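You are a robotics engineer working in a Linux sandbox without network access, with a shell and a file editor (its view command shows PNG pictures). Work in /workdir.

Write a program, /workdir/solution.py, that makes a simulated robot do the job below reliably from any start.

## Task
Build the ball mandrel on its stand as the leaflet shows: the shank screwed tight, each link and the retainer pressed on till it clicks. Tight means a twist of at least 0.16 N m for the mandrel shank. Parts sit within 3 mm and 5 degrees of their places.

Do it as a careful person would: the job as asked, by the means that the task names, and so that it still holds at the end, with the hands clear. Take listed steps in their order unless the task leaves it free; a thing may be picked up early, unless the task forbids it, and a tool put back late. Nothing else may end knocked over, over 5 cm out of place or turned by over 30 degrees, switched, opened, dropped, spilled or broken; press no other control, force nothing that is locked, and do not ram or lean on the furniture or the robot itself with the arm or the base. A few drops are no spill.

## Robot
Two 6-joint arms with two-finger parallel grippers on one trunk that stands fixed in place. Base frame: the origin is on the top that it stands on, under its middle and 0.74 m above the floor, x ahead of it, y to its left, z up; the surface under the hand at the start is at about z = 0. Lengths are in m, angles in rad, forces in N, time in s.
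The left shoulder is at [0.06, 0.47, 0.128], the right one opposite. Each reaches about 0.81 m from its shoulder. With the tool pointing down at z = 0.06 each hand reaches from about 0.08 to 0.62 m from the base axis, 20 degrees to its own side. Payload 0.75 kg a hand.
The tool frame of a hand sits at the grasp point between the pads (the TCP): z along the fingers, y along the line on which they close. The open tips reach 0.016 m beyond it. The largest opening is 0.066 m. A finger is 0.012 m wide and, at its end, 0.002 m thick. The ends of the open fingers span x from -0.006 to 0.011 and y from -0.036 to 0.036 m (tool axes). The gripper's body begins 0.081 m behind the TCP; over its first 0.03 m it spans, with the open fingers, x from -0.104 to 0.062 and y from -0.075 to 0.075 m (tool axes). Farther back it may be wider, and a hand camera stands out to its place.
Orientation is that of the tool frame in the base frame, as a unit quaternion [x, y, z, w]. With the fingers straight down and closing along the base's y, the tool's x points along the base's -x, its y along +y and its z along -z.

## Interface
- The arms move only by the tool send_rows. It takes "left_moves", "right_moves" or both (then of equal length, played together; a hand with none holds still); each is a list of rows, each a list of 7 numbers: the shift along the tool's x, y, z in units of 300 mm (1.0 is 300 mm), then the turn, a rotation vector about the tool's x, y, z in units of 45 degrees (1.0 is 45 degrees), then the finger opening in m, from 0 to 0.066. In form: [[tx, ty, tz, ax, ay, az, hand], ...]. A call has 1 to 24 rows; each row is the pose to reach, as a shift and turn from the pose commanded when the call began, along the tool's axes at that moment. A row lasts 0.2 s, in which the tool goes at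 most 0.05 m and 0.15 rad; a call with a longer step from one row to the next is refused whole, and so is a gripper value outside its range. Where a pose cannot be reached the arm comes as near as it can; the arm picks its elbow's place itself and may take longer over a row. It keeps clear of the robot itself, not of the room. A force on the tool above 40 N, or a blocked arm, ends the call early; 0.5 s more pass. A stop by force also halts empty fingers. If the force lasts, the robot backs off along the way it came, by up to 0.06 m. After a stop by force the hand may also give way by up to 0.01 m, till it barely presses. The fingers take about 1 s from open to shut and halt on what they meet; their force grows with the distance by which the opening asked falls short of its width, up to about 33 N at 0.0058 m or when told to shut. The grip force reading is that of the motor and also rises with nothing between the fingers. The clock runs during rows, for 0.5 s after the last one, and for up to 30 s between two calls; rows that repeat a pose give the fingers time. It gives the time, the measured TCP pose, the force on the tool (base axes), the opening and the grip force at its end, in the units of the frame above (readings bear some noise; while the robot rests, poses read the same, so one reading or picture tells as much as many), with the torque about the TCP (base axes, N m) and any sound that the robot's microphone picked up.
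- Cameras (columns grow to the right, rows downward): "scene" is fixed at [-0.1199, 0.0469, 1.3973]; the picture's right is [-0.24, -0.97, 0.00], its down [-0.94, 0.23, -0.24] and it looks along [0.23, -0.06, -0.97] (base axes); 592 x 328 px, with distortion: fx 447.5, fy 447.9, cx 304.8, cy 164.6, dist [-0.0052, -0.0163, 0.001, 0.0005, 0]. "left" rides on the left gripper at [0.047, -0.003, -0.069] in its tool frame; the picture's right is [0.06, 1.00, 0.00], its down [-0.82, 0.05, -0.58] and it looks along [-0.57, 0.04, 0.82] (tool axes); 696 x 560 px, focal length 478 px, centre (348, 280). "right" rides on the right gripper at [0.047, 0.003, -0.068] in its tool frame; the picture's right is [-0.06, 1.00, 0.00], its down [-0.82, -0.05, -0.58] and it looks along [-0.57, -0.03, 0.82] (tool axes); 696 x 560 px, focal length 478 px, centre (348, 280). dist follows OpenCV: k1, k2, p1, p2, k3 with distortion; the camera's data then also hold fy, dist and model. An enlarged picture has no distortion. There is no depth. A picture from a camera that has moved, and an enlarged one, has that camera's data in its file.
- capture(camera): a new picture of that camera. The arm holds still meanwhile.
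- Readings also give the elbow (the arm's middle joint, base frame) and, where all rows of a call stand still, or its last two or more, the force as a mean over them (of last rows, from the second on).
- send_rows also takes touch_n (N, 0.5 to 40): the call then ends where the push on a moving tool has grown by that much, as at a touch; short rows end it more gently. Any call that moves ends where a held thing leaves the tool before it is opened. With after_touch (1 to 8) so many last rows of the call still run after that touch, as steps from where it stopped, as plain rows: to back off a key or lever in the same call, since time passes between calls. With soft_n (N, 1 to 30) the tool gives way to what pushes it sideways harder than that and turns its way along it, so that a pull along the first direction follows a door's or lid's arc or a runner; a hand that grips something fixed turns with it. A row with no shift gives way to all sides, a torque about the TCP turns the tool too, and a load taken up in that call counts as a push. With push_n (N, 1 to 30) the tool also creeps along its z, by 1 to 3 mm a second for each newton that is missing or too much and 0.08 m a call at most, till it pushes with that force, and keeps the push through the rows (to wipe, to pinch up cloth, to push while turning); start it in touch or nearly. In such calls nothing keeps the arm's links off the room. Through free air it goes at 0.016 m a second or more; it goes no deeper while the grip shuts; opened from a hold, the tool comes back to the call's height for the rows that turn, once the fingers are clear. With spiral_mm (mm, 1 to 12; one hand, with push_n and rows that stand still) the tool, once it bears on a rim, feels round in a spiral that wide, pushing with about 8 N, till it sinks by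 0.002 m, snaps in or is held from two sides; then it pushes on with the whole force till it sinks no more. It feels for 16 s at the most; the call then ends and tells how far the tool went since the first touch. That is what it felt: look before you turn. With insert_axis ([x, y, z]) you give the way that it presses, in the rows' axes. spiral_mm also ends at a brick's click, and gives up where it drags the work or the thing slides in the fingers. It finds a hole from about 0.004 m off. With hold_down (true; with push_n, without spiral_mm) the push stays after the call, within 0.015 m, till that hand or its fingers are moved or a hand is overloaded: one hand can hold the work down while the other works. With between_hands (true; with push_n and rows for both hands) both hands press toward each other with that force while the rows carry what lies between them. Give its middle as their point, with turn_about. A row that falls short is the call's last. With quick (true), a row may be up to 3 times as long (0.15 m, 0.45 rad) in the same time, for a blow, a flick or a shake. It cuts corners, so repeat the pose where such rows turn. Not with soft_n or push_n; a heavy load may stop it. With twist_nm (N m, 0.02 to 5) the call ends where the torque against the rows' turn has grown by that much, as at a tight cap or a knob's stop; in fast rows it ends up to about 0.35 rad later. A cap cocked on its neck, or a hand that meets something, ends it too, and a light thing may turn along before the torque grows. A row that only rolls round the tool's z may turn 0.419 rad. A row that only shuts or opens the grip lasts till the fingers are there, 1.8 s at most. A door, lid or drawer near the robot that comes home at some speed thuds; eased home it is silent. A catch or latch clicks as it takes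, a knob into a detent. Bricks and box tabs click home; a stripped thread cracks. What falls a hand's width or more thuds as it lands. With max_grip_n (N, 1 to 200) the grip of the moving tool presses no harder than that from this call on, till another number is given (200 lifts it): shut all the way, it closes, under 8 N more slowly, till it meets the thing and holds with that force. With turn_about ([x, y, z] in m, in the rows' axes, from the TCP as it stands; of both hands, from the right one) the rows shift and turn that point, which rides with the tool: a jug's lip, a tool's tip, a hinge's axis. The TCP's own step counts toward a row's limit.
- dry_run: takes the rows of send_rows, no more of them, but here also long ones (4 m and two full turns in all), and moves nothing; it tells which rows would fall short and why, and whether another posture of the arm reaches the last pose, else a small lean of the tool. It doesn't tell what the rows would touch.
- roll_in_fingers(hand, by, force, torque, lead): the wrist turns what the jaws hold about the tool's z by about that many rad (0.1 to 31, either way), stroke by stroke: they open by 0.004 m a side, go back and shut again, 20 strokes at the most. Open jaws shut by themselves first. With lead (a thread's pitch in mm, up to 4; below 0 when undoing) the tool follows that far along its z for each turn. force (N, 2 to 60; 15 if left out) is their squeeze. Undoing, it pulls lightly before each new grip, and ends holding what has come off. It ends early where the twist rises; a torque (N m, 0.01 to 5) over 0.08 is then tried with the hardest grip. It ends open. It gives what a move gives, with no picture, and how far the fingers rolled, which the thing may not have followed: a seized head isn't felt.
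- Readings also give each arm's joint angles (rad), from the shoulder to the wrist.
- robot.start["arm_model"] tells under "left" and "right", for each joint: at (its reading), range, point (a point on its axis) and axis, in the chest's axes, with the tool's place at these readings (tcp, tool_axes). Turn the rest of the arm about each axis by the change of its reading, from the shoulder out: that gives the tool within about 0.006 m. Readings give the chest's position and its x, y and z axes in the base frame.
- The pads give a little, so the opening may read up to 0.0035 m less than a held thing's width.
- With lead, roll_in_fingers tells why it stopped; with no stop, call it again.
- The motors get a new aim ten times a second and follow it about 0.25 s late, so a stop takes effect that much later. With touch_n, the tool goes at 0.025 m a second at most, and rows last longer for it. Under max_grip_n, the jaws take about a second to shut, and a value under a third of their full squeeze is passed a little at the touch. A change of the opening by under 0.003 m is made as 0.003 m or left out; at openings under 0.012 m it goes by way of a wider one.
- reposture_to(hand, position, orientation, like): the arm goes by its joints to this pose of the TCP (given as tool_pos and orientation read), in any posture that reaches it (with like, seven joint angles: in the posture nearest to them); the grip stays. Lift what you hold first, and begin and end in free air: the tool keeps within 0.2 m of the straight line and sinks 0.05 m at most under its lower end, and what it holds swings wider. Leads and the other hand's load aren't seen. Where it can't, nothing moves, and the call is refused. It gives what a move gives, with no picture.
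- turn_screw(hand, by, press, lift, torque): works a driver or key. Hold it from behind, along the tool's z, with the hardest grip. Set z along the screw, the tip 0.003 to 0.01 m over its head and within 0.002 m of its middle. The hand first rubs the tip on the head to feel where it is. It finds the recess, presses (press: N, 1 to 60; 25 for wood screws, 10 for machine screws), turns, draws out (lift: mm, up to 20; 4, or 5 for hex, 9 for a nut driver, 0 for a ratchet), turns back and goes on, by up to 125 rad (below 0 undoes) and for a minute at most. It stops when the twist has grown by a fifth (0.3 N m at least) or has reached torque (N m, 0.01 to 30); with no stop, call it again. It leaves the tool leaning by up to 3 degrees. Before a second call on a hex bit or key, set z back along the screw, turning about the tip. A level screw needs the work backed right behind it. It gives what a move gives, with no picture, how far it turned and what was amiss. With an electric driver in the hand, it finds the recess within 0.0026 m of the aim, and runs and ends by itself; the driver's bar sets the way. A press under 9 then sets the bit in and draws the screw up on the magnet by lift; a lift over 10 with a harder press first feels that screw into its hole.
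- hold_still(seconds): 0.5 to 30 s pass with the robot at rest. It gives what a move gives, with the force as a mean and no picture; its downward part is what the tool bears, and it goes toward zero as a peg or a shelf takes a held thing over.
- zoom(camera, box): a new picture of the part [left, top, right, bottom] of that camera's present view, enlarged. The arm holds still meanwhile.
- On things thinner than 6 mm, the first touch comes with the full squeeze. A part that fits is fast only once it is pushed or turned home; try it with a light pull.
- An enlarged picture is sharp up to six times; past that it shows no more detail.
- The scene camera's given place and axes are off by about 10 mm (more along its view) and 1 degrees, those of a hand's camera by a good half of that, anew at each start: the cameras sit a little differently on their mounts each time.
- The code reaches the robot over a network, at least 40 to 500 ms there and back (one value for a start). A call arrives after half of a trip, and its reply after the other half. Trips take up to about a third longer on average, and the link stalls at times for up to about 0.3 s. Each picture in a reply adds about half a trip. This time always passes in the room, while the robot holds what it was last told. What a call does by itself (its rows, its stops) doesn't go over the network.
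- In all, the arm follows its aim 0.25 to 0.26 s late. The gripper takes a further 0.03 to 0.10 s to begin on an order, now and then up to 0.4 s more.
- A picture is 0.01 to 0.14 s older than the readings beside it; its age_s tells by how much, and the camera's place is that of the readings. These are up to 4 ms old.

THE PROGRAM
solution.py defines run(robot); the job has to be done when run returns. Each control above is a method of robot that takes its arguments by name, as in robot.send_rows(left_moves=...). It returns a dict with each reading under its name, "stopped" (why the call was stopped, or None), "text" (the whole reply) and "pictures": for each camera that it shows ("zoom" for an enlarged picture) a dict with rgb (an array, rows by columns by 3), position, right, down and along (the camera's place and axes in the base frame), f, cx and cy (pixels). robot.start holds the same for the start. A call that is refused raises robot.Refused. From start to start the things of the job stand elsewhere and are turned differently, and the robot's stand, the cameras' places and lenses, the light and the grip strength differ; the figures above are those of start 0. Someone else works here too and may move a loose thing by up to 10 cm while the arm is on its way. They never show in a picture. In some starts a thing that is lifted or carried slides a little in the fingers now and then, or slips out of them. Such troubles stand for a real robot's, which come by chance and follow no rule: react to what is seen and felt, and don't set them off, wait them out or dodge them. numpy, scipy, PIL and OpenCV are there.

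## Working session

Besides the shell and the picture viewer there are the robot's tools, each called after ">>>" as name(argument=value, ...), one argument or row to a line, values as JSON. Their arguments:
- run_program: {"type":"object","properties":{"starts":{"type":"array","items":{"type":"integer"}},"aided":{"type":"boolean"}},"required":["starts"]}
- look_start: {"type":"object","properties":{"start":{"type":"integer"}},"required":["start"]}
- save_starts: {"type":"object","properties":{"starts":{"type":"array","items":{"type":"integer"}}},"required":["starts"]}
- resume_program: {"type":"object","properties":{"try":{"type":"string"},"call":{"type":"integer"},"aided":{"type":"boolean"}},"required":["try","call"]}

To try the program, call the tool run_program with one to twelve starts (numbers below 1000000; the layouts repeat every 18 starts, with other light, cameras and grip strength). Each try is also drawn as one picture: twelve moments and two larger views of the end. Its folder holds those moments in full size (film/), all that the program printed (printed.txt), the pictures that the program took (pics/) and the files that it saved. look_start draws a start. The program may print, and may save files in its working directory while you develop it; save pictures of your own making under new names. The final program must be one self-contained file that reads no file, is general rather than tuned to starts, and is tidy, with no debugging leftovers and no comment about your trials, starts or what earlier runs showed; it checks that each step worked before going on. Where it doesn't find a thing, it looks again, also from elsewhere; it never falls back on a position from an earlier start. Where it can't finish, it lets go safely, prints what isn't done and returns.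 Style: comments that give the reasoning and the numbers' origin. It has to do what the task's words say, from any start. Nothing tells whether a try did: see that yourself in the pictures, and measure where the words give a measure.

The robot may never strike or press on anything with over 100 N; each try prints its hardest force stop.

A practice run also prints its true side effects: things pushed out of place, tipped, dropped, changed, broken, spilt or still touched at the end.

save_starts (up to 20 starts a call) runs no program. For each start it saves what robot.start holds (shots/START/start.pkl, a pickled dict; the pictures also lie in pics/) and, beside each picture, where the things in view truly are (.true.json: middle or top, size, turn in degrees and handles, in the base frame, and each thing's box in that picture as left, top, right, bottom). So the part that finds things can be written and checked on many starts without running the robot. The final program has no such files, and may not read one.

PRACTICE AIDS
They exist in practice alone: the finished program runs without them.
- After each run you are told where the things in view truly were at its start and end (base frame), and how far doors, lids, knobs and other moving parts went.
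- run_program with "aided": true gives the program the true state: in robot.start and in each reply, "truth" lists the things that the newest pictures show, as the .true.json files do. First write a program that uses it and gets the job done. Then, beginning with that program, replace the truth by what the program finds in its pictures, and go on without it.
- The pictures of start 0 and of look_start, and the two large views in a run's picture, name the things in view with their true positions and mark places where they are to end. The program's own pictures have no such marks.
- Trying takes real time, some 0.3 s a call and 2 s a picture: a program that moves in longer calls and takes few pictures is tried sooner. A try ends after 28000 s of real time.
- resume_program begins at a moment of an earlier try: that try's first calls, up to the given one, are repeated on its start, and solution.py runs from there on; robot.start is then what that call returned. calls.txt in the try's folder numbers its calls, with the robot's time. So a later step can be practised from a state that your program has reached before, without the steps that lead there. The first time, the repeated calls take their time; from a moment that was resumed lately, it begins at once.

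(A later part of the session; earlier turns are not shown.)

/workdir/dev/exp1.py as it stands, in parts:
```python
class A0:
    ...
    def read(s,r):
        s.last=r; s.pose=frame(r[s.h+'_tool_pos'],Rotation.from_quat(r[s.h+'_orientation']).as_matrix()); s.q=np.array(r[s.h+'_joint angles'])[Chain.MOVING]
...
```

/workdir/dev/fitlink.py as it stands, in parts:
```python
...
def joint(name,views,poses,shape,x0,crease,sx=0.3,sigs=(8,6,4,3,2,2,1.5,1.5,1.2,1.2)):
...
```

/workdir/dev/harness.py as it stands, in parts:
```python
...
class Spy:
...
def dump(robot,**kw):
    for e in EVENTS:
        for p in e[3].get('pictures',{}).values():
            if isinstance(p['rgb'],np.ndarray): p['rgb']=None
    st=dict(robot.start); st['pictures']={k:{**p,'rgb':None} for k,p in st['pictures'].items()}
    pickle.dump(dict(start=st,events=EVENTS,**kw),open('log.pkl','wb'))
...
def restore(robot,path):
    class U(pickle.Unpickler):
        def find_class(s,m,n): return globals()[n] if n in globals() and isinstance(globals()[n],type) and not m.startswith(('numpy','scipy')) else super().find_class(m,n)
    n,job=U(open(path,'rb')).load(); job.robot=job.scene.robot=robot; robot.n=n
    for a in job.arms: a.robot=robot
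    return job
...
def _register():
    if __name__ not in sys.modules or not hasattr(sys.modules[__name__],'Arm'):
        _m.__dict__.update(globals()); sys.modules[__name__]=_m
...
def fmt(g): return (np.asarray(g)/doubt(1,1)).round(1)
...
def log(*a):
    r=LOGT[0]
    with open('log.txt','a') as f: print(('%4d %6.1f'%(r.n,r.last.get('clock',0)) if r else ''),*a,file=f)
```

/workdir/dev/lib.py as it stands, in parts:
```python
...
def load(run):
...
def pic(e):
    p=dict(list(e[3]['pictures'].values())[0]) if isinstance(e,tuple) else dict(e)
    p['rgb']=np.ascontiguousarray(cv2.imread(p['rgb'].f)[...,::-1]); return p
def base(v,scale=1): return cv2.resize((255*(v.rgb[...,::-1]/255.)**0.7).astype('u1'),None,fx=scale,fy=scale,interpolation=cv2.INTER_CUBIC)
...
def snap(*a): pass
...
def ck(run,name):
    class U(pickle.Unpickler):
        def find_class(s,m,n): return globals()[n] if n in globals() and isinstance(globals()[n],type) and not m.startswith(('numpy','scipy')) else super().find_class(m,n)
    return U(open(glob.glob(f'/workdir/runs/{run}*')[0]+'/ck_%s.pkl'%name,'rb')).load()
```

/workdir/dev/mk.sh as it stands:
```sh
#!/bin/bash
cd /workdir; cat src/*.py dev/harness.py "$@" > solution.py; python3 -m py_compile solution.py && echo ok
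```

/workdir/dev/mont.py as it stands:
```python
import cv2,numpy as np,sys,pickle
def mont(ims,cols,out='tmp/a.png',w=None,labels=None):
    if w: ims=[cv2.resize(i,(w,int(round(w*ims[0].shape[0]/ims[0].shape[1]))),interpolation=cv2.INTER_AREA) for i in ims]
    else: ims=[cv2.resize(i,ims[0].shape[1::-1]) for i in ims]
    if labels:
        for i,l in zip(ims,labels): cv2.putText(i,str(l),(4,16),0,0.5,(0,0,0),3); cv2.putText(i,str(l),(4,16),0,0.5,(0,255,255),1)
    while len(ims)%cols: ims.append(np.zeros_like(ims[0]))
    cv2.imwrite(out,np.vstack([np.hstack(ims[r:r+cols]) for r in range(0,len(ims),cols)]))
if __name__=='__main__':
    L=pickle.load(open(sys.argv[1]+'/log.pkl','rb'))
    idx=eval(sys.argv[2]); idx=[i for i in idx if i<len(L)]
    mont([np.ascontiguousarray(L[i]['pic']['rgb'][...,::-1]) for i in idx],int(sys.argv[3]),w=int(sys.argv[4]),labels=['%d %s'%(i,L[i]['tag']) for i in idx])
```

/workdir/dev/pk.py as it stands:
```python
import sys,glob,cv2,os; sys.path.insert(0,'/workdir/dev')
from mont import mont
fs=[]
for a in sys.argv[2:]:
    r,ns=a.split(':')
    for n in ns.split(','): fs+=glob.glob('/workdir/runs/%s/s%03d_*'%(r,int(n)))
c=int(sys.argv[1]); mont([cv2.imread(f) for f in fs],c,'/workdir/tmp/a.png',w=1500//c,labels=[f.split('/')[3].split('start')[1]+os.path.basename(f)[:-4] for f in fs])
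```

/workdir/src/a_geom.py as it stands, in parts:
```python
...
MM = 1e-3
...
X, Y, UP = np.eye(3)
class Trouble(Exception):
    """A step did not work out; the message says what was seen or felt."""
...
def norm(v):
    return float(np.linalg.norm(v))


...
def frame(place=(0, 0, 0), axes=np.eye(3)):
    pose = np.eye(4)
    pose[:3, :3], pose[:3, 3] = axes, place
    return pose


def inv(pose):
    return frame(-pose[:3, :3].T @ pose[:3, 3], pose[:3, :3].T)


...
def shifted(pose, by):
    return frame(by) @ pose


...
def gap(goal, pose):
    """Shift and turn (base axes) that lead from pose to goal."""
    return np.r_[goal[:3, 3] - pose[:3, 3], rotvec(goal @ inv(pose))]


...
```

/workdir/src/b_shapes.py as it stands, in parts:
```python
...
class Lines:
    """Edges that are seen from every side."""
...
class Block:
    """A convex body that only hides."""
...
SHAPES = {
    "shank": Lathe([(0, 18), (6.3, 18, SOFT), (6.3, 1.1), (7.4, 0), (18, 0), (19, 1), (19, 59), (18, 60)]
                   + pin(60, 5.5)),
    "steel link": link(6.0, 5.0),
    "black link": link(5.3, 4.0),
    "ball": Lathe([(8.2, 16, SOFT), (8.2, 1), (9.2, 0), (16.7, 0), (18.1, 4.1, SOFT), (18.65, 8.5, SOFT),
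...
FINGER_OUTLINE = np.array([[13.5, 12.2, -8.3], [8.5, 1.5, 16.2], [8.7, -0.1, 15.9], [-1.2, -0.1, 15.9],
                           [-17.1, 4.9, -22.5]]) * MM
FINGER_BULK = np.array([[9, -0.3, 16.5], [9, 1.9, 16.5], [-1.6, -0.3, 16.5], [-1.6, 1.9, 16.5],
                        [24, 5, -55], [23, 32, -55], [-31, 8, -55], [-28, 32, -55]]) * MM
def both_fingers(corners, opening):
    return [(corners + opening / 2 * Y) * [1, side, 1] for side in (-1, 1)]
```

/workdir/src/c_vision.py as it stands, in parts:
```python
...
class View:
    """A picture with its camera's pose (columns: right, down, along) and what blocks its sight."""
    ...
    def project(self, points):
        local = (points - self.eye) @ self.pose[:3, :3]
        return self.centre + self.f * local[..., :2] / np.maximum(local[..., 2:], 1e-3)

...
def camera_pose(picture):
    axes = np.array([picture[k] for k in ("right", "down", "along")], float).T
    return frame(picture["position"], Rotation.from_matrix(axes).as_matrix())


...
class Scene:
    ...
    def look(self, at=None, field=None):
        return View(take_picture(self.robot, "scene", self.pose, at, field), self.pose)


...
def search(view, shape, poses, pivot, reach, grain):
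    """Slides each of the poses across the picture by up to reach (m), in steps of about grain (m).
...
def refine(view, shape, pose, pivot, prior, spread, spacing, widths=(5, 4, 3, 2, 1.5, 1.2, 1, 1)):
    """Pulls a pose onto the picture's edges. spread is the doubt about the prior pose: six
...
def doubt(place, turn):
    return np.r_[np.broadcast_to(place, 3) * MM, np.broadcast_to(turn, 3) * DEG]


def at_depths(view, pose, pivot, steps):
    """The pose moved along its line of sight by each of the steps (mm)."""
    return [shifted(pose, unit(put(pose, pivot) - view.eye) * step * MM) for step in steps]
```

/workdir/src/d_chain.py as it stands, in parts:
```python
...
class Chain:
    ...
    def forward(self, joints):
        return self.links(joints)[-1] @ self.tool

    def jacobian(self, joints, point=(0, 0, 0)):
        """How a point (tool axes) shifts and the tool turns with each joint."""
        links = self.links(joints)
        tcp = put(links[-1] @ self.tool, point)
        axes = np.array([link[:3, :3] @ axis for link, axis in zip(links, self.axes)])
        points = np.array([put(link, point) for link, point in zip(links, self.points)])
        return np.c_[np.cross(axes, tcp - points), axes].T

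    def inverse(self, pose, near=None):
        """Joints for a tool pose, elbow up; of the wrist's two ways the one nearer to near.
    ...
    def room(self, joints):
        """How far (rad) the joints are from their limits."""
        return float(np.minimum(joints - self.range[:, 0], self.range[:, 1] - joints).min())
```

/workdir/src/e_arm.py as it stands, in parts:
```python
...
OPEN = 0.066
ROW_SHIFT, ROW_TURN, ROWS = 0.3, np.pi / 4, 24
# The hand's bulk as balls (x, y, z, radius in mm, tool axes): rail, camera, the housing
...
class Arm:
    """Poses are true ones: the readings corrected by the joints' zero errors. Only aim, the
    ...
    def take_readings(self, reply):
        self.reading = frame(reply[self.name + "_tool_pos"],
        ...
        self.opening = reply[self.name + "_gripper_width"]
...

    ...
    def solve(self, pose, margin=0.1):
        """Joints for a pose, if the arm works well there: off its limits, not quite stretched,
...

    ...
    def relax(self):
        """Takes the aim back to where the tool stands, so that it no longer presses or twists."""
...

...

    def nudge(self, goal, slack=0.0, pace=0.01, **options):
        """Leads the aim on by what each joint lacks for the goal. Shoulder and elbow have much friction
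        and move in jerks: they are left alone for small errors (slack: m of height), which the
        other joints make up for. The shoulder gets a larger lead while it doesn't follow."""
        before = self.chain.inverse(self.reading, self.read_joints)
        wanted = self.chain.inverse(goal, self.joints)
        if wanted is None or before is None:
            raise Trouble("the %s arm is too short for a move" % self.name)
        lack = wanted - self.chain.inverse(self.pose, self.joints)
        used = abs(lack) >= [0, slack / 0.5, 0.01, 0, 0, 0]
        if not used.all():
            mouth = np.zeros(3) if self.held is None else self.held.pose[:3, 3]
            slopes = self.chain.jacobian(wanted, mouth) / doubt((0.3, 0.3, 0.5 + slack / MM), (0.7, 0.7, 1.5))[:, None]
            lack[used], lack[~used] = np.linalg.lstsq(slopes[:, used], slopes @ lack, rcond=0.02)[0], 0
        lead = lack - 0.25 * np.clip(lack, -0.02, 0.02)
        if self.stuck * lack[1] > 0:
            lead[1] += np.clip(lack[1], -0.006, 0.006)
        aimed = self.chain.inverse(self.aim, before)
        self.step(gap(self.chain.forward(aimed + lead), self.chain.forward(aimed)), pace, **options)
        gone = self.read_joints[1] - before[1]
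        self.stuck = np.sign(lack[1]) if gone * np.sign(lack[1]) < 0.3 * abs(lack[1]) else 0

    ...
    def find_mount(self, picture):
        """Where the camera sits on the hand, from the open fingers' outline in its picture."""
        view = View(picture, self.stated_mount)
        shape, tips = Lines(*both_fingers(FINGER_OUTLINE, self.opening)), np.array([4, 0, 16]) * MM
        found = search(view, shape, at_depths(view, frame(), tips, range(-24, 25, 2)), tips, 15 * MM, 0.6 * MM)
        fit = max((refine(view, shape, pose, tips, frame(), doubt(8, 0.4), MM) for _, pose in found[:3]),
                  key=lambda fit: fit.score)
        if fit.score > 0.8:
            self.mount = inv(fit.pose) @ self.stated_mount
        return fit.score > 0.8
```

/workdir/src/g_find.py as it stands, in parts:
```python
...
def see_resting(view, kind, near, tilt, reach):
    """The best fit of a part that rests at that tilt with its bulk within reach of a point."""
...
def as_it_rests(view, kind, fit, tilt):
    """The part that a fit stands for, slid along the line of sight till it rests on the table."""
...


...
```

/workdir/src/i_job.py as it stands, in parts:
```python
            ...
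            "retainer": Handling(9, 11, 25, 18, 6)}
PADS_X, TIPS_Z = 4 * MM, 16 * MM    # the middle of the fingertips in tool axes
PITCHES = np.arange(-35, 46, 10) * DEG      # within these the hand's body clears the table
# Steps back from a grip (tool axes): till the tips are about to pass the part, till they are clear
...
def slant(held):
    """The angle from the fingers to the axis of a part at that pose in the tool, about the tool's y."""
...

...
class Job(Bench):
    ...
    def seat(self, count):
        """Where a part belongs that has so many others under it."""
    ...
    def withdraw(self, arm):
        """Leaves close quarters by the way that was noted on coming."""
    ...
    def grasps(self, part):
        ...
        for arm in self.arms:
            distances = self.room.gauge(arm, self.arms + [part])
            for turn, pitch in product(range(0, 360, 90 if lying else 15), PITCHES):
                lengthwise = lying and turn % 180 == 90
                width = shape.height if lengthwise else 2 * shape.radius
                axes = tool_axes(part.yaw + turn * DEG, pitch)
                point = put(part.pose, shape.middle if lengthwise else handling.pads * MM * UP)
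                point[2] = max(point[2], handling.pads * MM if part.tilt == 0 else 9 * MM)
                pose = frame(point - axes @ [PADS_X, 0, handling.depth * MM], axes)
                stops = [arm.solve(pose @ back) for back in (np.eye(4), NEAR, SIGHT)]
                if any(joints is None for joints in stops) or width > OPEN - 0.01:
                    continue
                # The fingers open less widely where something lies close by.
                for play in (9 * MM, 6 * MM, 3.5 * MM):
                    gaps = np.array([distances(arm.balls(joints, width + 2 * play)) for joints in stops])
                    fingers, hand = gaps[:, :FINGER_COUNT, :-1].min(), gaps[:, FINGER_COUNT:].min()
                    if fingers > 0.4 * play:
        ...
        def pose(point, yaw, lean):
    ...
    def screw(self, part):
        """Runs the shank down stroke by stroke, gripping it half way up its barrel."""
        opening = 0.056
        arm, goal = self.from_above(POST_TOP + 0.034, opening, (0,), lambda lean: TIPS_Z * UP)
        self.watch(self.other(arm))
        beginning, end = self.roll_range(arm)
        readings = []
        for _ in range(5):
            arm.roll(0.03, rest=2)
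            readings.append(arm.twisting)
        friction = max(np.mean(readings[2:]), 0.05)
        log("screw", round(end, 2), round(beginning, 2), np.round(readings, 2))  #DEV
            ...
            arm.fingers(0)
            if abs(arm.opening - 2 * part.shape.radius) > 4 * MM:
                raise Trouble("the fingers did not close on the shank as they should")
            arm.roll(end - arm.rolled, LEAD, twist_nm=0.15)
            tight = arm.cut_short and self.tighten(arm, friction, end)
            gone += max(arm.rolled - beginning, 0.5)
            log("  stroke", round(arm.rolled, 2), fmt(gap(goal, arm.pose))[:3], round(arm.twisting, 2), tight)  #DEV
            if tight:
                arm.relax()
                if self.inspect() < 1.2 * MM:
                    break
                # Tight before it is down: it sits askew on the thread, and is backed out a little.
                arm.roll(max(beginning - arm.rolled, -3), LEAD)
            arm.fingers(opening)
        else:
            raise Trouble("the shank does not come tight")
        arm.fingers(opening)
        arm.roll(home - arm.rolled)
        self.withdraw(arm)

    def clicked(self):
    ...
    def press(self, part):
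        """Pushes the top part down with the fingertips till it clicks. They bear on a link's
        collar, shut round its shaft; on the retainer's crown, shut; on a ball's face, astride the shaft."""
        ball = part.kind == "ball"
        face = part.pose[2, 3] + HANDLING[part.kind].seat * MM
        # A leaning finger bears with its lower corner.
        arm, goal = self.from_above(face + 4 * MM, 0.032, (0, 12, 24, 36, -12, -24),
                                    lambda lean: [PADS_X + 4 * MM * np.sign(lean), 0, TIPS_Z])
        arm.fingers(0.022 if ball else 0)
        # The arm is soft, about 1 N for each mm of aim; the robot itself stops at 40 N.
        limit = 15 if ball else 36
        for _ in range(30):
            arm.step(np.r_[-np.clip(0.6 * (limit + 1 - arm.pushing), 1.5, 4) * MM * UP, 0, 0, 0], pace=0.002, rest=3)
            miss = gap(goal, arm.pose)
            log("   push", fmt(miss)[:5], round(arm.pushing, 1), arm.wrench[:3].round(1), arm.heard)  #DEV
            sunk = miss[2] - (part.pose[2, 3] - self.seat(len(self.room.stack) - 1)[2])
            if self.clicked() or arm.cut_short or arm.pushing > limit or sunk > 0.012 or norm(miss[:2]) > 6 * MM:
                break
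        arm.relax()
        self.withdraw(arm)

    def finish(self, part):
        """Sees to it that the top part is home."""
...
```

```bash
cd /workdir && awk '$1>=255 && $1<=270' runs/026_start46/log.txt | cut -c1-330; echo; awk '$1>=440 && $1<=535' runs/026_start49/log.txt | grep -v "^ *[0-9]* *[0-9.]*      \[" | cut -c1-170; echo;  awk '$1>=80 && $1<=100' runs/026_start53/log.txt | cut -c1-330
```

```text
 259  393.0    push [ 1.8 -0.4  1.2  0.4 -0.1] 8.0 [-1.1 -0.2  8.9] 
 260  394.8    push [ 1.7 -1.3  1.4  0.1 -0.1] 13.7 [-1.1  0.6 14.7] 
 261  396.6    push [ 1.4 -2.1  3.  -0.7  0.2] 15.7 [-0.7  1.6 16.9] 
 262  398.3    push [ 1.3 -2.5  3.9 -1.1  0.3] 18.8 [-0.2  1.9 20. ] 
 263  400.1    push [ 1.3 -2.5  4.  -1.3  0.4] 24.5 [-1.3 -0.6 25.9] 
 264  401.9    push [ 1.3 -2.5  4.1 -1.6  0.6] 31.1 [-2.2 -2.8 32.5] 
 265  403.5    push [ 1.3 -2.4  4.1 -1.8  0.7] 34.7 [-3.  -6.5 36.2] 
 266  404.5   !! right stops so far: 1, the hardest at 42 N | stopped in row 3 (right hand): the force on the tool passed its limit at 42 N (the readings are from after the stop); the commanded pose is now the measured one
 266  404.5    push [ 1.3 -2.4  4.1 -1.8  0.7] 39.9 [-3.8 -7.  39. ] 

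 447  662.7   held 0.73 [ 4.8 -0.1  9.1] slant -106.0 side 0.5 w 0.0229
 447  662.7    view 0.9 0.93 stack [-1.2  3.8  0.2] seen [ 0.6 -6.3 -1.6] cam [-1.8  0.6  6.2] tilt [0.3 0.6 0. ]
 447  662.7    view 0.74 0.73 stack [-0.7  0.8  0. ] seen [ 0.7 -0.8 -0. ] cam [ 0.9 -0.1  0.3] tilt [-0. -0. -0.]
 447  662.7   mouth off [-1.3 -1.4  0.5] at [-0.4  0.  -4.3]
 453  668.0   held 0.74 [ 4.8 -0.   9.3] slant -105.8 side 0.4 w 0.0229
 453  668.0    view 0.8 0.9 stack [-1.   2.9 -0.4] seen [ 0.3 -5.3 -0.7] cam [-1.8  1.   5. ] tilt [ 0.1  0.8 -0. ]
 453  668.0    view 0.66 0.74 stack [-0.5  0.5 -0.5] seen [ 0.5 -0.6  0.5] cam [ 0.7 -0.6  0. ] tilt [-0.  0. -0.]
 453  668.0   mouth off [-1.3 -1.1  0.9] at [-0.8  0.3  6.9]
 472  689.3   held 0.74 [ 4.8 -0.   9.4] slant -105.5 side 0.4 w 0.0229
 472  689.3    view 0.91 0.94 stack [-1.3  3.9  0. ] seen [ 0.4 -6.5 -1.9] cam [-2.1  0.3  6.5] tilt [0.2 1.1 0. ]
 472  689.3    view 0.75 0.73 stack [-0.9  0.6  0.3] seen [ 0.8 -0.6 -0.3] cam [0.9 0.1 0.6] tilt [-0.  0. -0.]
 472  689.3   mouth off [-1.5 -1.4  0.3] at [-0.8 -0.4 -4.6]
 484  700.8   held 0.75 [ 4.8 -0.1  9. ] slant -106.3 side 0.3 w 0.0229
 484  700.8    view 0.81 0.9 stack [-1.1  3.3 -0.1] seen [ 0.5 -5.6 -0.9] cam [-1.7  1.   5.4] tilt [ 0.3  0.3 -0. ]
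 484  700.8    view 0.64 0.75 stack [-0.5  0.3 -0.4] seen [ 0.5 -0.3  0.4] cam [ 0.5 -0.5  0.2] tilt [-0.  0.  0.]
 484  700.8   mouth off [-1.3 -0.9  0.9] at [-1.8  0.3  6. ]
 505  724.3   held 0.74 [ 4.8 -0.   9.2] slant -105.9 side 0.3 w 0.0229
 505  724.3    view 0.89 0.93 stack [-1.1  3.7 -0. ] seen [ 0.4 -6.4 -1.6] cam [-2.   0.6  6.3] tilt [0.3 0.7 0. ]
 505  724.3    view 0.72 0.74 stack [-0.6  1.   0. ] seen [ 0.7 -0.9 -0. ] cam [ 1.1 -0.1  0.3] tilt [ 0.1 -0.1  0. ]
 505  724.3   mouth off [-1.4 -1.6  0.5] at [-0.5  0.4 -3.9]
 513  731.7   held 0.75 [ 4.8 -0.1  9.1] slant -106.0 side 0.4 w 0.0229
 513  731.7    view 0.77 0.9 stack [-1.   2.5 -0.5] seen [ 0.2 -4.9 -0.3] cam [-1.6  1.3  4.4] tilt [0.2 0.6 0. ]
 513  731.7    view 0.68 0.75 stack [-0.8  0.6 -0.4] seen [ 0.8 -0.6  0.4] cam [ 0.8 -0.6  0.3] tilt [-0.  0.  0.]
 513  731.7   mouth off [-1.1 -1.3  1. ] at [-1.4  0.3  9.9]
 532  752.8   held 0.76 [ 4.8 -0.   9.4] slant -105.3 side 0.2 w 0.0229
 532  752.8    view 0.9 0.93 stack [-1.2  3.6  0. ] seen [ 0.3 -6.2 -1.7] cam [-2.1  0.4  6.1] tilt [0.3 1.1 0. ]
 532  752.8    view 0.74 0.76 stack [-1.2  0.6  0.5] seen [ 1.2 -0.6 -0.5] cam [1.1 0.1 1. ] tilt [-0.  0. -0.]
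 532  752.8   mouth off [-1.4 -1.5  0.3] at [-0.7 -0.6 -4.9]
 533  755.0 TROUBLE the black link does not go on

  80  146.8      [ -0.   -0.  -14.2  -0.1   0.3] -3.6 -2.3
  81  148.1      [ -0.    0.2 -12.4  -0.1   0.3] -3.2 -2.3
  82  149.3      [  0.5   0.2 -10.6   0.1   0.1] -3.9 -2.3
  83  150.5      [ 0.1  0.8 -7.3 -0.3 -0.3] -2.2 -2.3
  84  151.7      [ 0.1  0.8 -7.3 -0.3 -0.2] 1.0 -2.3
  85  153.0      [-0.2  0.8 -7.2 -0.5  0.2] 3.4 -2.3
  87  153.0   held 0.69 [ 4.1 -0.2  8.8] slant 65.6 side -0.1 w 0.0374
  87  153.0    view 0.69 0.68 stack [-0.   0.3  0.1] seen [ 0.1 -0.2 -0. ] cam [-0.3 -0.1  0. ] tilt [ 0.2 -0.5 -0. ]
  87  153.0    view 0.91 0.76 stack [-0.  -0.3 -0.1] seen [ 1.1 -0.5 -0.4] cam [-0.6 -0.7 -0.9] tilt [-0.5 -0.8  0. ]
  87  153.0   mouth off [ 0.7 -0.  -0.4] at [-0.1  0.2 -8.8]
  90  157.4   !! left left hand out of reach, approached as far as the arm can: row 1 (row 1: the arm would meet the robot's body; short by 0.005 m and 0.017 rad)
  90  157.4 TROUBLE the left hand met something
  95  169.6 checkpoint on0
  97  173.3   watch right 0.16
  98  173.3    view 0.9 0.82 stack [1.3 0.8 0.1] seen [-0.2 -0.9  7.8] cam [ 0.3  7.  -3.5] tilt [-0.5  0.2  0. ]
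  98  173.3   inspect shank [-0.01  0.03  7.18]
 100  178.9 above shank right 75 0 1.06 [ 1.2   0.49  1.34  0.    1.32 -0.11]
```

```bash
cd /workdir && awk '$1>=238 && $1<=275' runs/026_start46/log.txt | cut -c1-150; grep checkpoint runs/026_start46/log.txt runs/026_start50/log.txt; ls dev; cat dev/x*.py 2>/dev/null | head -40; sed -n '238,246p' runs/026_start46/calls.txt | cut -c1-150
```

```text
 239  366.1   held 0.58 [4.2 0.1 9.8] slant 72.2 side -1.1 w 0.0232
 239  366.1    view 0.65 0.83 stack [-0.1  0.2 -0.7] seen [ 3.7 -2.  -1.3] cam [ 3.2 -0.2  3. ] tilt [-1.1 -2.   0. ]
 239  366.1    view 0.74 0.67 stack [ 0.3 -0.5 -0.5] seen [-0.3  0.5  0.5] cam [-0.4  0.3  0.6] tilt [ 0.  0. -0.]
 239  366.1   mouth off [ 3.2 -0.1 -0.4] at [-0.2  0.8 -8.7]
 241  369.6 checkpoint on2
 243  369.6    view 0.72 0.9 stack [-0.3  0.6 -0.3] seen [ 0.6 -0.6  1.2] cam [0.5 1.3 0.3] tilt [-0.8 -0.7  0. ]
 243  369.6    view 0.82 0.68 stack [-0.2  0.1  0.1] seen [-1.5  1.1  1.8] cam [-0.7  1.   2.3] tilt [ 0.4  0.3 -0. ]
 243  369.6   inspect steel link [0.3  0.65 1.68]
 248  382.0 above steel link right 75 0 0.88 [ 1.25  0.23  1.52  0.    1.39 -0.06]
 250  383.0   top 0.86 [-0.1  0.2 -0.8  0.3 -0.6]
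 254  386.7   top 0.82 [-0.1 -0.1 -1.   0.3 -0.7]
 259  393.0    push [ 1.8 -0.4  1.2  0.4 -0.1] 8.0 [-1.1 -0.2  8.9] 
 260  394.8    push [ 1.7 -1.3  1.4  0.1 -0.1] 13.7 [-1.1  0.6 14.7] 
 261  396.6    push [ 1.4 -2.1  3.  -0.7  0.2] 15.7 [-0.7  1.6 16.9] 
 262  398.3    push [ 1.3 -2.5  3.9 -1.1  0.3] 18.8 [-0.2  1.9 20. ] 
 263  400.1    push [ 1.3 -2.5  4.  -1.3  0.4] 24.5 [-1.3 -0.6 25.9] 
 264  401.9    push [ 1.3 -2.5  4.1 -1.6  0.6] 31.1 [-2.2 -2.8 32.5] 
 265  403.5    push [ 1.3 -2.4  4.1 -1.8  0.7] 34.7 [-3.  -6.5 36.2] 
 266  404.5   !! right stops so far: 1, the hardest at 42 N | stopped in row 3 (right hand): the force on the tool passed its limit at 42 N (the readi
 266  404.5    push [ 1.3 -2.4  4.1 -1.8  0.7] 39.9 [-3.8 -7.  39. ] 
 272  413.7   watch right 0.15
 273  413.7    view 0.56 0.85 stack [ 0.7  0.6 -0.4] seen [ 0.3  0.6 -0.4] cam [ 0.1 -0.1  0.8] tilt [ 0.7 -0.8  0. ]
 273  413.7   inspect steel link [-0.04  0.03 -0.03]
 273  413.7 checkpoint done3
 273  413.7 stock; missing {}
runs/026_start46/log.txt:  42   80.2 checkpoint prepared
runs/026_start46/log.txt:  90  149.4 checkpoint on0
runs/026_start46/log.txt: 151  250.8 checkpoint done1
runs/026_start46/log.txt: 200  315.3 checkpoint on1
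runs/026_start46/log.txt: 202  315.3 checkpoint done2
runs/026_start46/log.txt: 241  369.6 checkpoint on2
runs/026_start46/log.txt: 273  413.7 checkpoint done3
runs/026_start46/log.txt: 327  484.0 checkpoint on3
runs/026_start46/log.txt: 329  484.0 checkpoint done4
runs/026_start46/log.txt: 365  534.7 checkpoint on4
runs/026_start46/log.txt: 396  577.1 checkpoint done5
runs/026_start46/log.txt: 452  645.9 checkpoint on5
runs/026_start46/log.txt: 453  645.9 checkpoint done6
runs/026_start46/log.txt: 525  734.6 checkpoint on6
runs/026_start46/log.txt: 558  777.5 checkpoint done7
runs/026_start50/log.txt:  41   80.8 checkpoint prepared
runs/026_start50/log.txt: 151  274.2 checkpoint on0
runs/026_start50/log.txt: 227  409.2 checkpoint done1
runs/026_start50/log.txt: 271  477.1 checkpoint on1
runs/026_start50/log.txt: 273  477.1 checkpoint done2
runs/026_start50/log.txt: 312  542.3 checkpoint on2
runs/026_start50/log.txt: 350  611.8 checkpoint on2
runs/026_start50/log.txt: 391  681.2 checkpoint done3
runs/026_start50/log.txt: 432  742.2 checkpoint on3
runs/026_start50/log.txt: 434  742.2 checkpoint done4
runs/026_start50/log.txt: 473  807.4 checkpoint on4
runs/026_start50/log.txt: 514  878.4 checkpoint on4
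runs/026_start50/log.txt: 555  950.4 checkpoint on4
runs/026_start50/log.txt: 594 1015.1 checkpoint on4
runs/026_start50/log.txt: 636 1085.5 checkpoint on4
runs/026_start50/log.txt: 688 1169.3 checkpoint on4
runs/026_start50/log.txt: 739 1252.5 checkpoint on4
runs/026_start50/log.txt: 780 1323.9 checkpoint on4
an1.py
an2.py
an3.py
an4.py
an4b.py
an5.py
an6.py
base0.py
collect.py
data.py
ev.py
exp1.py
exp2.py
exp3.py
fit2.py
fitfing.py
fitlink.py
fitstand.py
harness.py
kin0.py
lib.py
mk.sh
mont.py
off.py
pk.py
run2.py
run3.py
run4.py
snaps.py
t1.py
t10.py
t11.py
t12.py
t13.py
t2.py
t3.py
t4.py
t5.py
t6.py
t7.py
t8.py
t9.py
vis0.py
238 366.2 s zoom
239 366.3 s capture
240 368.3 s send_rows
241 369.6 s send_rows
242 369.7 s zoom
243 369.8 s capture
244 371.0 s dry_run
245 374.7 s send_rows
246 374.8 s dry_run
```

```bash
cd /workdir && cat > dev/run5.py <<'EOF'


def run(robot):
    robot = Spy(robot); _register()
    job = restore(robot, CK)
    step = Arm.step
    def spy_step(arm, by, pace=0.03, rest=1, **kw):
        step(arm, by, pace, rest, **kw)
        if rest == 3:
            v = arm.look()
            t = [t for t in robot.truth if KIND in t['name']]
            log('      truth', t and {k: t[0][k] for k in t[0] if k in ('centre', 'tilt', 'yaw')}, arm.opening)
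            snap('push', v)
    Arm.step = spy_step
    try:
        job.finish(job.room.stack[-1])
    except Trouble as t:
        log('TROUBLE', t)
    dump(robot)
EOF
echo "CK='/workdir/runs/026_start46/ck_on2.pkl'; KIND='steel'" > tmp/p.py; dev/mk.sh tmp/p.py dev/run5.py
```

```text
ok
```

>>> resume_program(
  try="026_start46",
  call=241,
  aided=true,
)

```text
start 46: the program crashed; ended at 370 s after 0 calls; force stops 0; side effects: none; picture: runs/027_start46/film.png
truly, at the start (base frame, m): mandrel ball middle [0.085, 0.224, 0.009], turned 128.0 degrees; mandrel ball middle [0.005, 0.091, 0.009], turned 146.0 degrees; mandrel ball middle [0.224, 0.112, 0.009], turned -123.0 degrees; mandrel shank middle [0.331, 0.256, 0.019], turned 132.0 degrees; steel mandrel link middle [0.183, -0.208, 0.01], turned -54.0 degrees; black mandrel link middle [0.148, -0.266, 0.01], turned 175.0 degrees; blue ball retainer middle [0.295, -0.202, 0.009], turned -25.0 degrees; leaflet middle [0.476, -0.078, 0.133], turned -95.0 degrees
truly, at the end (base frame, m): mandrel ball middle [0.188, -0.073, 0.109], turned -26.0 degrees; mandrel ball middle [0.005, 0.091, 0.009], turned 146.0 degrees; mandrel ball middle [0.224, 0.112, 0.009], turned -123.0 degrees; mandrel shank middle [0.188, -0.072, 0.084], turned 29.0 degrees; steel mandrel link middle [0.188, -0.072, 0.14], turned -18.0 degrees; black mandrel link middle [0.148, -0.266, 0.01], turned 175.0 degrees; blue ball retainer middle [0.295, -0.202, 0.009], turned -25.0 degrees; leaflet middle [0.476, -0.078, 0.133], turned -95.0 degrees
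Traceback (most recent call last):
  File "solution.py", line 1935, in run
    job.finish(job.room.stack[-1])
    ~~~~~~~~~~^^^^^^^^^^^^^^^^^^^^
  File "solution.py", line 1803, in finish
    up = self.inspect()
  File "solution.py", line 1607, in inspect
    views = self.views(seat[2] + 0.01, 45 * DEG).values()
            ~~~~~~~~~~^^^^^^^^^^^^^^^^^^^^^^^^^^
  File "solution.py", line 1569, in views
    views[arm] = arm.look(at, 0.12)
                 ~~~~~~~~^^^^^^^^^^
  File "solution.py", line 792, in look
    picture = take_picture(self.robot, self.name, self.pose @ self.mount, at, field)
  File "solution.py", line 375, in take_picture
    lens = robot.start["pictures"][camera]
           ~~~~~~~~~~~~~~~~~~~~~~~^^^^^^^^
KeyError: 'left'
```

```bash
cd /workdir && python3 - <<'EOF'
s=open('dev/harness.py').read()
s=s.replace("n,job=U(open(path,'rb')).load(); job.robot","""import os
    st=pickle.load(open(os.path.dirname(path)+'/log.pkl','rb'))['start']
    for k,p in st['pictures'].items(): p['rgb']=np.zeros((328,592,3) if k=='scene' else (560,696,3),'u1')
    robot.start=st
    n,job=U(open(path,'rb')).load(); job.robot""")
open('dev/harness.py','w').write(s)
EOF
dev/mk.sh tmp/p.py dev/run5.py
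```

```text
ok
```

>>> resume_program(
  try="026_start46",
  call=241,
  aided=true,
)

```text
start 46: the program ran to its end; ended at 410 s after 34 calls; force stops 0; side effects: none; picture: runs/028_start46/film.png
truly, at the start (base frame, m): mandrel ball middle [0.085, 0.224, 0.009], turned 128.0 degrees; mandrel ball middle [0.005, 0.091, 0.009], turned 146.0 degrees; mandrel ball middle [0.224, 0.112, 0.009], turned -123.0 degrees; mandrel shank middle [0.331, 0.256, 0.019], turned 132.0 degrees; steel mandrel link middle [0.183, -0.208, 0.01], turned -54.0 degrees; black mandrel link middle [0.148, -0.266, 0.01], turned 175.0 degrees; blue ball retainer middle [0.295, -0.202, 0.009], turned -25.0 degrees; leaflet middle [0.476, -0.078, 0.133], turned -95.0 degrees
truly, at the end (base frame, m): mandrel ball middle [0.188, -0.073, 0.109], turned -26.0 degrees; mandrel ball middle [0.005, 0.091, 0.009], turned 146.0 degrees; mandrel ball middle [0.224, 0.112, 0.009], turned -123.0 degrees; mandrel shank middle [0.188, -0.072, 0.084], turned 29.0 degrees; steel mandrel link middle [0.188, -0.072, 0.139], turned -20.0 degrees; black mandrel link middle [0.148, -0.266, 0.01], turned 175.0 degrees; blue ball retainer middle [0.295, -0.202, 0.009], turned -25.0 degrees; leaflet middle [0.476, -0.078, 0.133], turned -95.0 degrees
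```

```bash
cd /workdir && cat runs/028*/log.txt | cut -c1-170
```

```text
 243  369.6    view 0.71 0.9 stack [-0.3  0.6 -0.4] seen [ 0.6 -0.7  1.2] cam [0.4 1.4 0.4] tilt [-0.8 -0.7  0. ]
 243  369.6    view 0.82 0.73 stack [-0.2 -0.1 -0. ] seen [-1.6  1.1  1.8] cam [-0.7  1.   2.4] tilt [ 0.4  0.6 -0. ]
 243  369.6   inspect steel link [0.29 0.64 1.7 ]
 248  382.0 above steel link right 75 0 0.88 [ 1.25  0.23  1.52  0.    1.39 -0.06]
 250  383.0   top 0.85 [ 0.   0.2 -0.8  0.4 -0.6]
 254  386.7   top 0.83 [-0.2 -0.4 -1.5  0.2 -0.6]
 261  394.0       truth {'centre': [0.188, -0.072, 0.14], 'yaw': -19.0, 'tilt': 0} 0.0146
 261  394.0    push [-0.  -0.8  2.   0.4 -0.1] 6.1 [-0.2  3.3  7.1] 
 263  395.9       truth {'centre': [0.188, -0.072, 0.14], 'yaw': -20.0, 'tilt': 1} 0.0146
 263  395.9    push [-0.3 -0.8  2.2 -0.2  0. ] 12.2 [ 0.1  3.3 13.4] 
 265  397.8       truth {'centre': [0.188, -0.071, 0.14], 'yaw': -21.0, 'tilt': 1} 0.0146
 265  397.8    push [-0.3 -1.4  2.7 -0.6  0.1] 14.9 [-0.4  1.8 16.1] 
 267  399.7       truth {'centre': [0.189, -0.071, 0.14], 'yaw': -21.0, 'tilt': 2} 0.0146
 267  399.7    push [-0.4 -1.3  3.2 -0.9  0.2] 18.7 [-1.6 -0.6 19.9] 
 268  401.6   !! right heard: snap
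 269  401.6       truth {'centre': [0.188, -0.072, 0.139], 'yaw': -22.0, 'tilt': 1} 0.0149
 269  401.6    push [-0.1 -1.   4.1 -1.2  0.2] 23.1 [-1.8 -2.8 24.4] snap
 274  410.4   watch right 0.15
 275  410.4    view 0.56 0.85 stack [ 1.3  0.9 -0.5] seen [-0.1 -0.3  0.9] cam [ 0.   0.7 -0.6] tilt [ 0.2 -0.8  0. ]
 275  410.4   inspect steel link [ 0.01 -0.01  0.7 ]
```

```bash
cd /workdir && python3 - <<'EOF'
s=open('src/e_arm.py').read()
s=s.replace('''        aimed = self.chain.inverse(self.aim, before)
        self.step(gap(self.chain.forward(aimed + lead), self.chain.forward(aimed)), pace, **options)
        gone =''','''        self.lead(lead, pace, **options)
        gone =''')
s=s.replace('''    def nudge(self, goal''','''    def lead(self, by, pace, **options):
        """Moves the aim by an angle for each joint."""
        aimed = self.chain.inverse(self.aim, self.read_joints)
        if aimed is None:
            raise Trouble("the %s arm is too short for a move" % self.name)
        self.step(gap(self.chain.forward(aimed + by), self.chain.forward(aimed)), pace, **options)

    def bear(self, goal, force):
        """Adds a force (N, base axes) to the push of the fingertips, and keeps them over their place
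        in a pose. An aim moved along the force would also tilt and shift the soft arm, so each joint
        is led by its own share of the load."""
        slopes = self.chain.jacobian(self.joints, TIPS)
        miss = gap(goal @ frame(TIPS), self.pose @ frame(TIPS)) * [1, 1, 0, 1, 1, 0]
        self.lead(0.8 * np.linalg.solve(slopes, miss) + force @ slopes[:3] / STIFFNESS, 0.003, rest=3)

    def nudge(self, goal''')
s=s.replace('''ROW_SHIFT, ROW_TURN, ROWS''','''TIPS = np.array([4, 0, 16]) * MM    # the middle of the fingertips in tool axes
STIFFNESS = 230                     # N m for each rad by which a joint is held off its aim
ROW_SHIFT, ROW_TURN, ROWS''',1)
s=s.replace('''        shape, tips = Lines(*both_fingers(FINGER_OUTLINE, self.opening)), np.array([4, 0, 16]) * MM
        found = search(view, shape, at_depths(view, frame(), tips, range(-24, 25, 2)), tips, 15 * MM, 0.6 * MM)
        fit = max((refine(view, shape, pose, tips, frame()''','''        shape = Lines(*both_fingers(FINGER_OUTLINE, self.opening))
        found = search(view, shape, at_depths(view, frame(), TIPS, range(-24, 25, 2)), TIPS, 15 * MM, 0.6 * MM)
        fit = max((refine(view, shape, pose, TIPS, frame()''')
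open('src/e_arm.py','w').write(s)
s=open('src/i_job.py').read()
s=s.replace('''PADS_X, TIPS_Z = 4 * MM, 16 * MM    # the middle of the fingertips in tool axes
''','')
s=s.replace("axes @ [PADS_X, 0, handling.depth * MM]","axes @ [TIPS[0], 0, handling.depth * MM]")
s=s.replace("lambda lean: TIPS_Z * UP","lambda lean: TIPS[2] * UP")
s=s.replace("lambda lean: [PADS_X + 4 * MM * np.sign(lean), 0, TIPS_Z])","lambda lean: TIPS + 4 * MM * np.sign(lean) * X)")
old=s[s.index("        # The arm is soft, about 1 N"):s.index("        arm.relax()\n        self.withdraw(arm)\n\n    def finish")]
new='''        # The robot itself stops at 40 N. A link that is pushed askew stands on its rim and doesn't
        # click, so at the full force it is rocked to each side in turn.
        limit, rocks = (15, []) if ball else (35, [X, -2 * X, X, Y, -2 * Y, Y])
        for _ in range(30):
            lacking = limit - max(arm.pushing, norm(arm.wrench[:3]) - 2)
            if lacking > 1:
                arm.bear(goal, -min(lacking, 6) * UP)
            elif rocks:
                by = goal[:3, :3] @ rocks.pop(0) * [1, 1, 0]
                goal = shifted(goal, MM * by)
                arm.bear(goal, 4 * by + min(lacking, 0) * -UP)
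            else:
                break
            miss = gap(goal, arm.pose)
            log("   push", fmt(miss)[:5], round(arm.pushing, 1), arm.wrench[:3].round(1), arm.heard)  #DEV
            sunk = miss[2] - (part.pose[2, 3] - self.seat(len(self.room.stack) - 1)[2])
            if self.clicked() or arm.cut_short or sunk > 0.012 or norm(miss[:2]) > 6 * MM:
                break
'''
s=s.replace(old,new)
open('src/i_job.py','w').write(s)
EOF
grep -n "PADS_X\|TIPS_Z" src/*.py; echo "CK='/workdir/runs/026_start50/ck_on4.pkl'; KIND='black'" > tmp/p.py; dev/mk.sh tmp/p.py dev/run5.py
```

```text
ok
```

>>> resume_program(
  try="026_start50",
  call=780,
  aided=true,
)

```text
start 50: the program ran to its end; ended at 1369 s after 29 calls; force stops 6, the hardest at 40 N; side effects: none; picture: runs/029_start50/film.png
truly, at the start (base frame, m): mandrel ball middle [0.452, -0.143, 0.009], turned 170.0 degrees; mandrel ball middle [0.409, 0.124, 0.009], turned 146.0 degrees; mandrel ball middle [0.505, -0.309, 0.009], turned 165.0 degrees; mandrel shank middle [0.553, -0.068, 0.019], turned 38.0 degrees; steel mandrel link middle [0.45, 0.251, 0.01], turned 0.0 degrees; black mandrel link middle [0.434, 0.302, 0.01], turned 13.0 degrees; blue ball retainer middle [0.316, 0.125, 0.009], turned 141.0 degrees; leaflet middle [0.18, 0.048, 0.133], turned 90.0 degrees
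truly, at the end (base frame, m): mandrel ball middle [0.412, -0.027, 0.141], turned 131.0 degrees; mandrel ball middle [0.409, 0.124, 0.009], turned 146.0 degrees; mandrel ball middle [0.412, -0.028, 0.109], turned -116.0 degrees; mandrel shank middle [0.412, -0.028, 0.084], turned -49.0 degrees; steel mandrel link middle [0.412, -0.028, 0.139], turned 56.0 degrees; black mandrel link middle [0.412, -0.028, 0.171], turned 60.0 degrees; blue ball retainer middle [0.316, 0.125, 0.009], turned 141.0 degrees; leaflet middle [0.18, 0.048, 0.133], turned 90.0 degrees
```

```bash
cd /workdir && cat runs/029*/log.txt | cut -c1-170
```

```text
 782 1327.9   watch right 0.12
 783 1327.9    view 0.86 0.85 stack [-0.6 -3.7  2.8] seen [ 1.9  5.1 -2.1] cam [ 0.  -0.2  5.8] tilt [ 0.1 -0.5  0. ]
 783 1327.9   inspect black link [-0.03  0.05  0.54]
 785 1333.5 above black link right 45 24 2.45 [ 0.92  0.47  1.1  -0.06  1.16  0.15]
 788 1336.1   top 0.77 [-0.4  0.2 -0.9 -0.6 -0.2]
 792 1341.4   top 0.74 [-0.6  0.5 -0.7 -0.4 -0.5]
 797 1348.5       truth {'centre': [0.412, -0.028, 0.172], 'yaw': 59.0, 'tilt': 1} 0.0148
 797 1348.5    push [ 0.5  1.  -0.3  0.1 -0.1] 1.3 [-5.3 -5.7  0. ] 
 799 1351.4       truth {'centre': [0.412, -0.028, 0.172], 'yaw': 59.0, 'tilt': 0} 0.0148
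 799 1351.4    push [-0.1  0.9  0.1  0.2  0. ] 8.7 [-5.2 -5.9  7.8] 
 801 1354.3       truth {'centre': [0.412, -0.028, 0.172], 'yaw': 59.0, 'tilt': 0} 0.0148
 801 1354.3    push [-0.2  0.4  0.   0.2  0.1] 16.4 [-5.2 -5.9 15.3] 
 802 1357.2   !! right heard: snap | stops so far: 6, the hardest at 40 N
 803 1357.2       truth {'centre': [0.412, -0.028, 0.171], 'yaw': 58.0, 'tilt': 0} 0.0148
 803 1357.2    push [-0.1  0.3  4.   0.5 -0.1] 22.6 [-2.9 -3.1 22.4] snap
 808 1368.0   watch right 0.14
 809 1368.0    view 0.82 0.84 stack [-0.7 -3.7  2.6] seen [ 1.9  5.  -3.2] cam [-0.  -1.2  6.1] tilt [ 0.1 -0.5  0. ]
 809 1368.0   inspect black link [ 0.01  0.03 -0.69]
```

```bash
cd /workdir && awk '$1>=345 && $1<=372' runs/026_start47/log.txt | cut -c1-150 | head -20; python3 dev/pk.py 3 026_start47:64,65,66,67,68,69
```

```text
 346  616.5   held 0.69 [5.4 0.  9.2] slant 25.3 side 0.6 w 0.0359
 346  616.5    view 0.74 0.81 stack [ 1.8 -0.9  0.2] seen [-2.1  6.3  1. ] cam [ 1.7 -1.1 -6.4] tilt [-1.2 -0.4 -0. ]
 346  616.5    view 0.55 0.82 stack [ 1.7  0.4 -2.1] seen [-1.7 -0.4  2.1] cam [ 1.2  1.2 -2.1] tilt [-0.  0.  0.]
 346  616.5   mouth off [ 0.1  2.6 -0.8] at [ -0.1  -0.1 -28.4]
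 349  622.7 checkpoint on1
 351  622.7    view 0.74 0.77 stack [ 1.8 -1.2 -0.3] seen [-3.2  5.1  3.2] cam [-0.   1.  -6.7] tilt [-0.4 -0.1  0. ]
 351  622.7    view 0.62 0.81 stack [ 2.7  0.9 -2.4] seen [-2.1 -3.6  4.2] cam [-0.1  1.7 -5.7] tilt [ 1.1 -0.1  0. ]
 351  622.7   inspect ball [-0.1  -0.19  0.4 ]
 351  622.7 checkpoint done2
 351  622.7 stock; missing {}
 355  632.4 pick steel link right slant 78 cost 0.99 open 0.042 [0.77 0.28 2.02 0.08 1.27 0.15] [ 0.248 -0.265  0.011]
 356  632.4   loose 0.51 [-0.9  3.  -3.4] 0.42 0.05
 356  632.4 TROUBLE the steel link is no longer where it was
 361  637.6   identified steel link 0.73 [ 0.248 -0.265  0.011] 103 [0.33 0.04]
 361  637.6 stock; missing {}
 363  650.5 pick steel link right slant 78 cost 0.99 open 0.042 [0.77 0.28 2.02 0.08 1.27 0.15] [ 0.248 -0.265  0.011]
 364  650.5   loose 0.52 [-0.6  2.3 -4.5] 0.42 0.05
 364  650.5 TROUBLE the steel link is no longer where it was
 372  655.9   identified steel link 0.56 [ 0.327 -0.073  0.011] 103 [0.42 0.16]
 372  655.9 stock; missing {}
```

View /workdir/tmp/a.png

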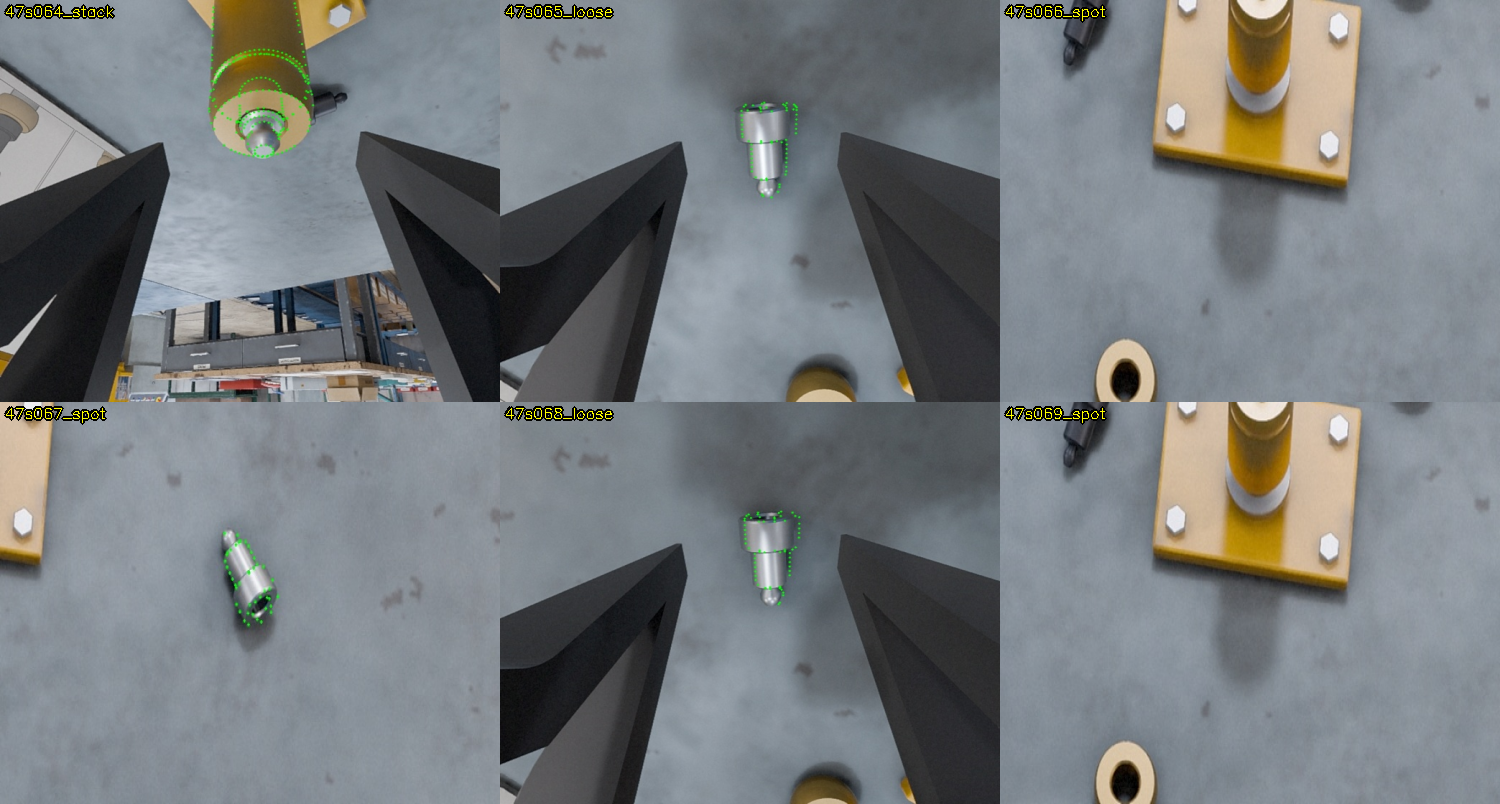

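```bash
cd /workdir && cat > dev/t14.py <<'EOF'
import sys,re; sys.path.insert(0,'/workdir/dev')
from lib import *
def hand_view(D,job,n):
    last=D['start']
    for e in D['events']:
        if e[0]==n: break
        if 'left_joint angles' in e[3]: last=e[3]
    name=e[2]['camera']; arm=[a for a in job.arms if a.name==name][0]
    arm.take_readings(last); p=pic(e)
    arm.reading=camera_pose(p)@inv(arm.stated_mount)
    v=View(p,arm.pose@arm.mount); v.blockers=[(Block(c),arm.pose) for c in both_fingers(FINGER_BULK,arm.opening)]
    return arm,v
def looks(run,pat):
    D=load(run); job=ck(run,'prepared'); L=open(D['dir']+'/log.txt').read().split('\n'); kind=None
    for l in L:
        m=re.search(r' pick (.*) (left|right) slant.*\[([^\[]*)\]$',l)
        if m: kind=m.group(1); mid=np.array(m.group(3).split(),float)
        if ' loose ' in l and re.search(pat,kind):
            arm,v=hand_view(D,job,int(l.split()[0])); yield kind,mid,arm,v,l
if __name__=='__main__':
    ims=[]
    for kind,mid,arm,v,l in looks('026_start47','steel'):
        sh=SHAPES[kind]
        f=see_resting(v,kind,mid,103,0.025); p=as_it_rests(v,kind,f,103)
        print(l, '|',round(f.score,2),p.middle)
        for by in (-4,-3,-2,-1,0,1,2):
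            pose=shifted(p.pose,by*MM*v.pose[:3,0])
            for widths in ((5,4,3,2,1.5,1.2,1,1),(3,2,1.5,1.2,1,1)):
                g=refine(v,sh,pose,sh.bulk,pose,doubt((8,8,2),(1.5,1.5,5)),0.72*MM,widths)
                print(by,round(g.score,2),fmt(gap(g.pose,p.pose)),end=' ')
            print()
        u=v.project(p.middle).astype(int); im=base(v)[u[1]-90:u[1]+90,u[0]-90:u[0]+90]; ims.append(cv2.resize(im,None,fx=4,fy=4,interpolation=cv2.INTER_CUBIC))
    cv2.imwrite('tmp/a.png',np.hstack(ims))
EOF
python3 dev/t14.py
```

```text
Traceback (most recent call last):
  File "/workdir/dev/t14.py", line 22, in <module>
    for kind,mid,arm,v,l in looks('026_start47','steel'):
                            ~~~~~^^^^^^^^^^^^^^^^^^^^^^^
  File "/workdir/dev/t14.py", line 19, in looks
    arm,v=hand_view(D,job,int(l.split()[0])); yield kind,mid,arm,v,l
          ~~~~~~~~~^^^^^^^^^^^^^^^^^^^^^^^^^
  File "/workdir/dev/t14.py", line 8, in hand_view
    name=e[2]['camera']; arm=[a for a in job.arms if a.name==name][0]
                                         ^^^^^^^^
AttributeError: 'tuple' object has no attribute 'arms'
```

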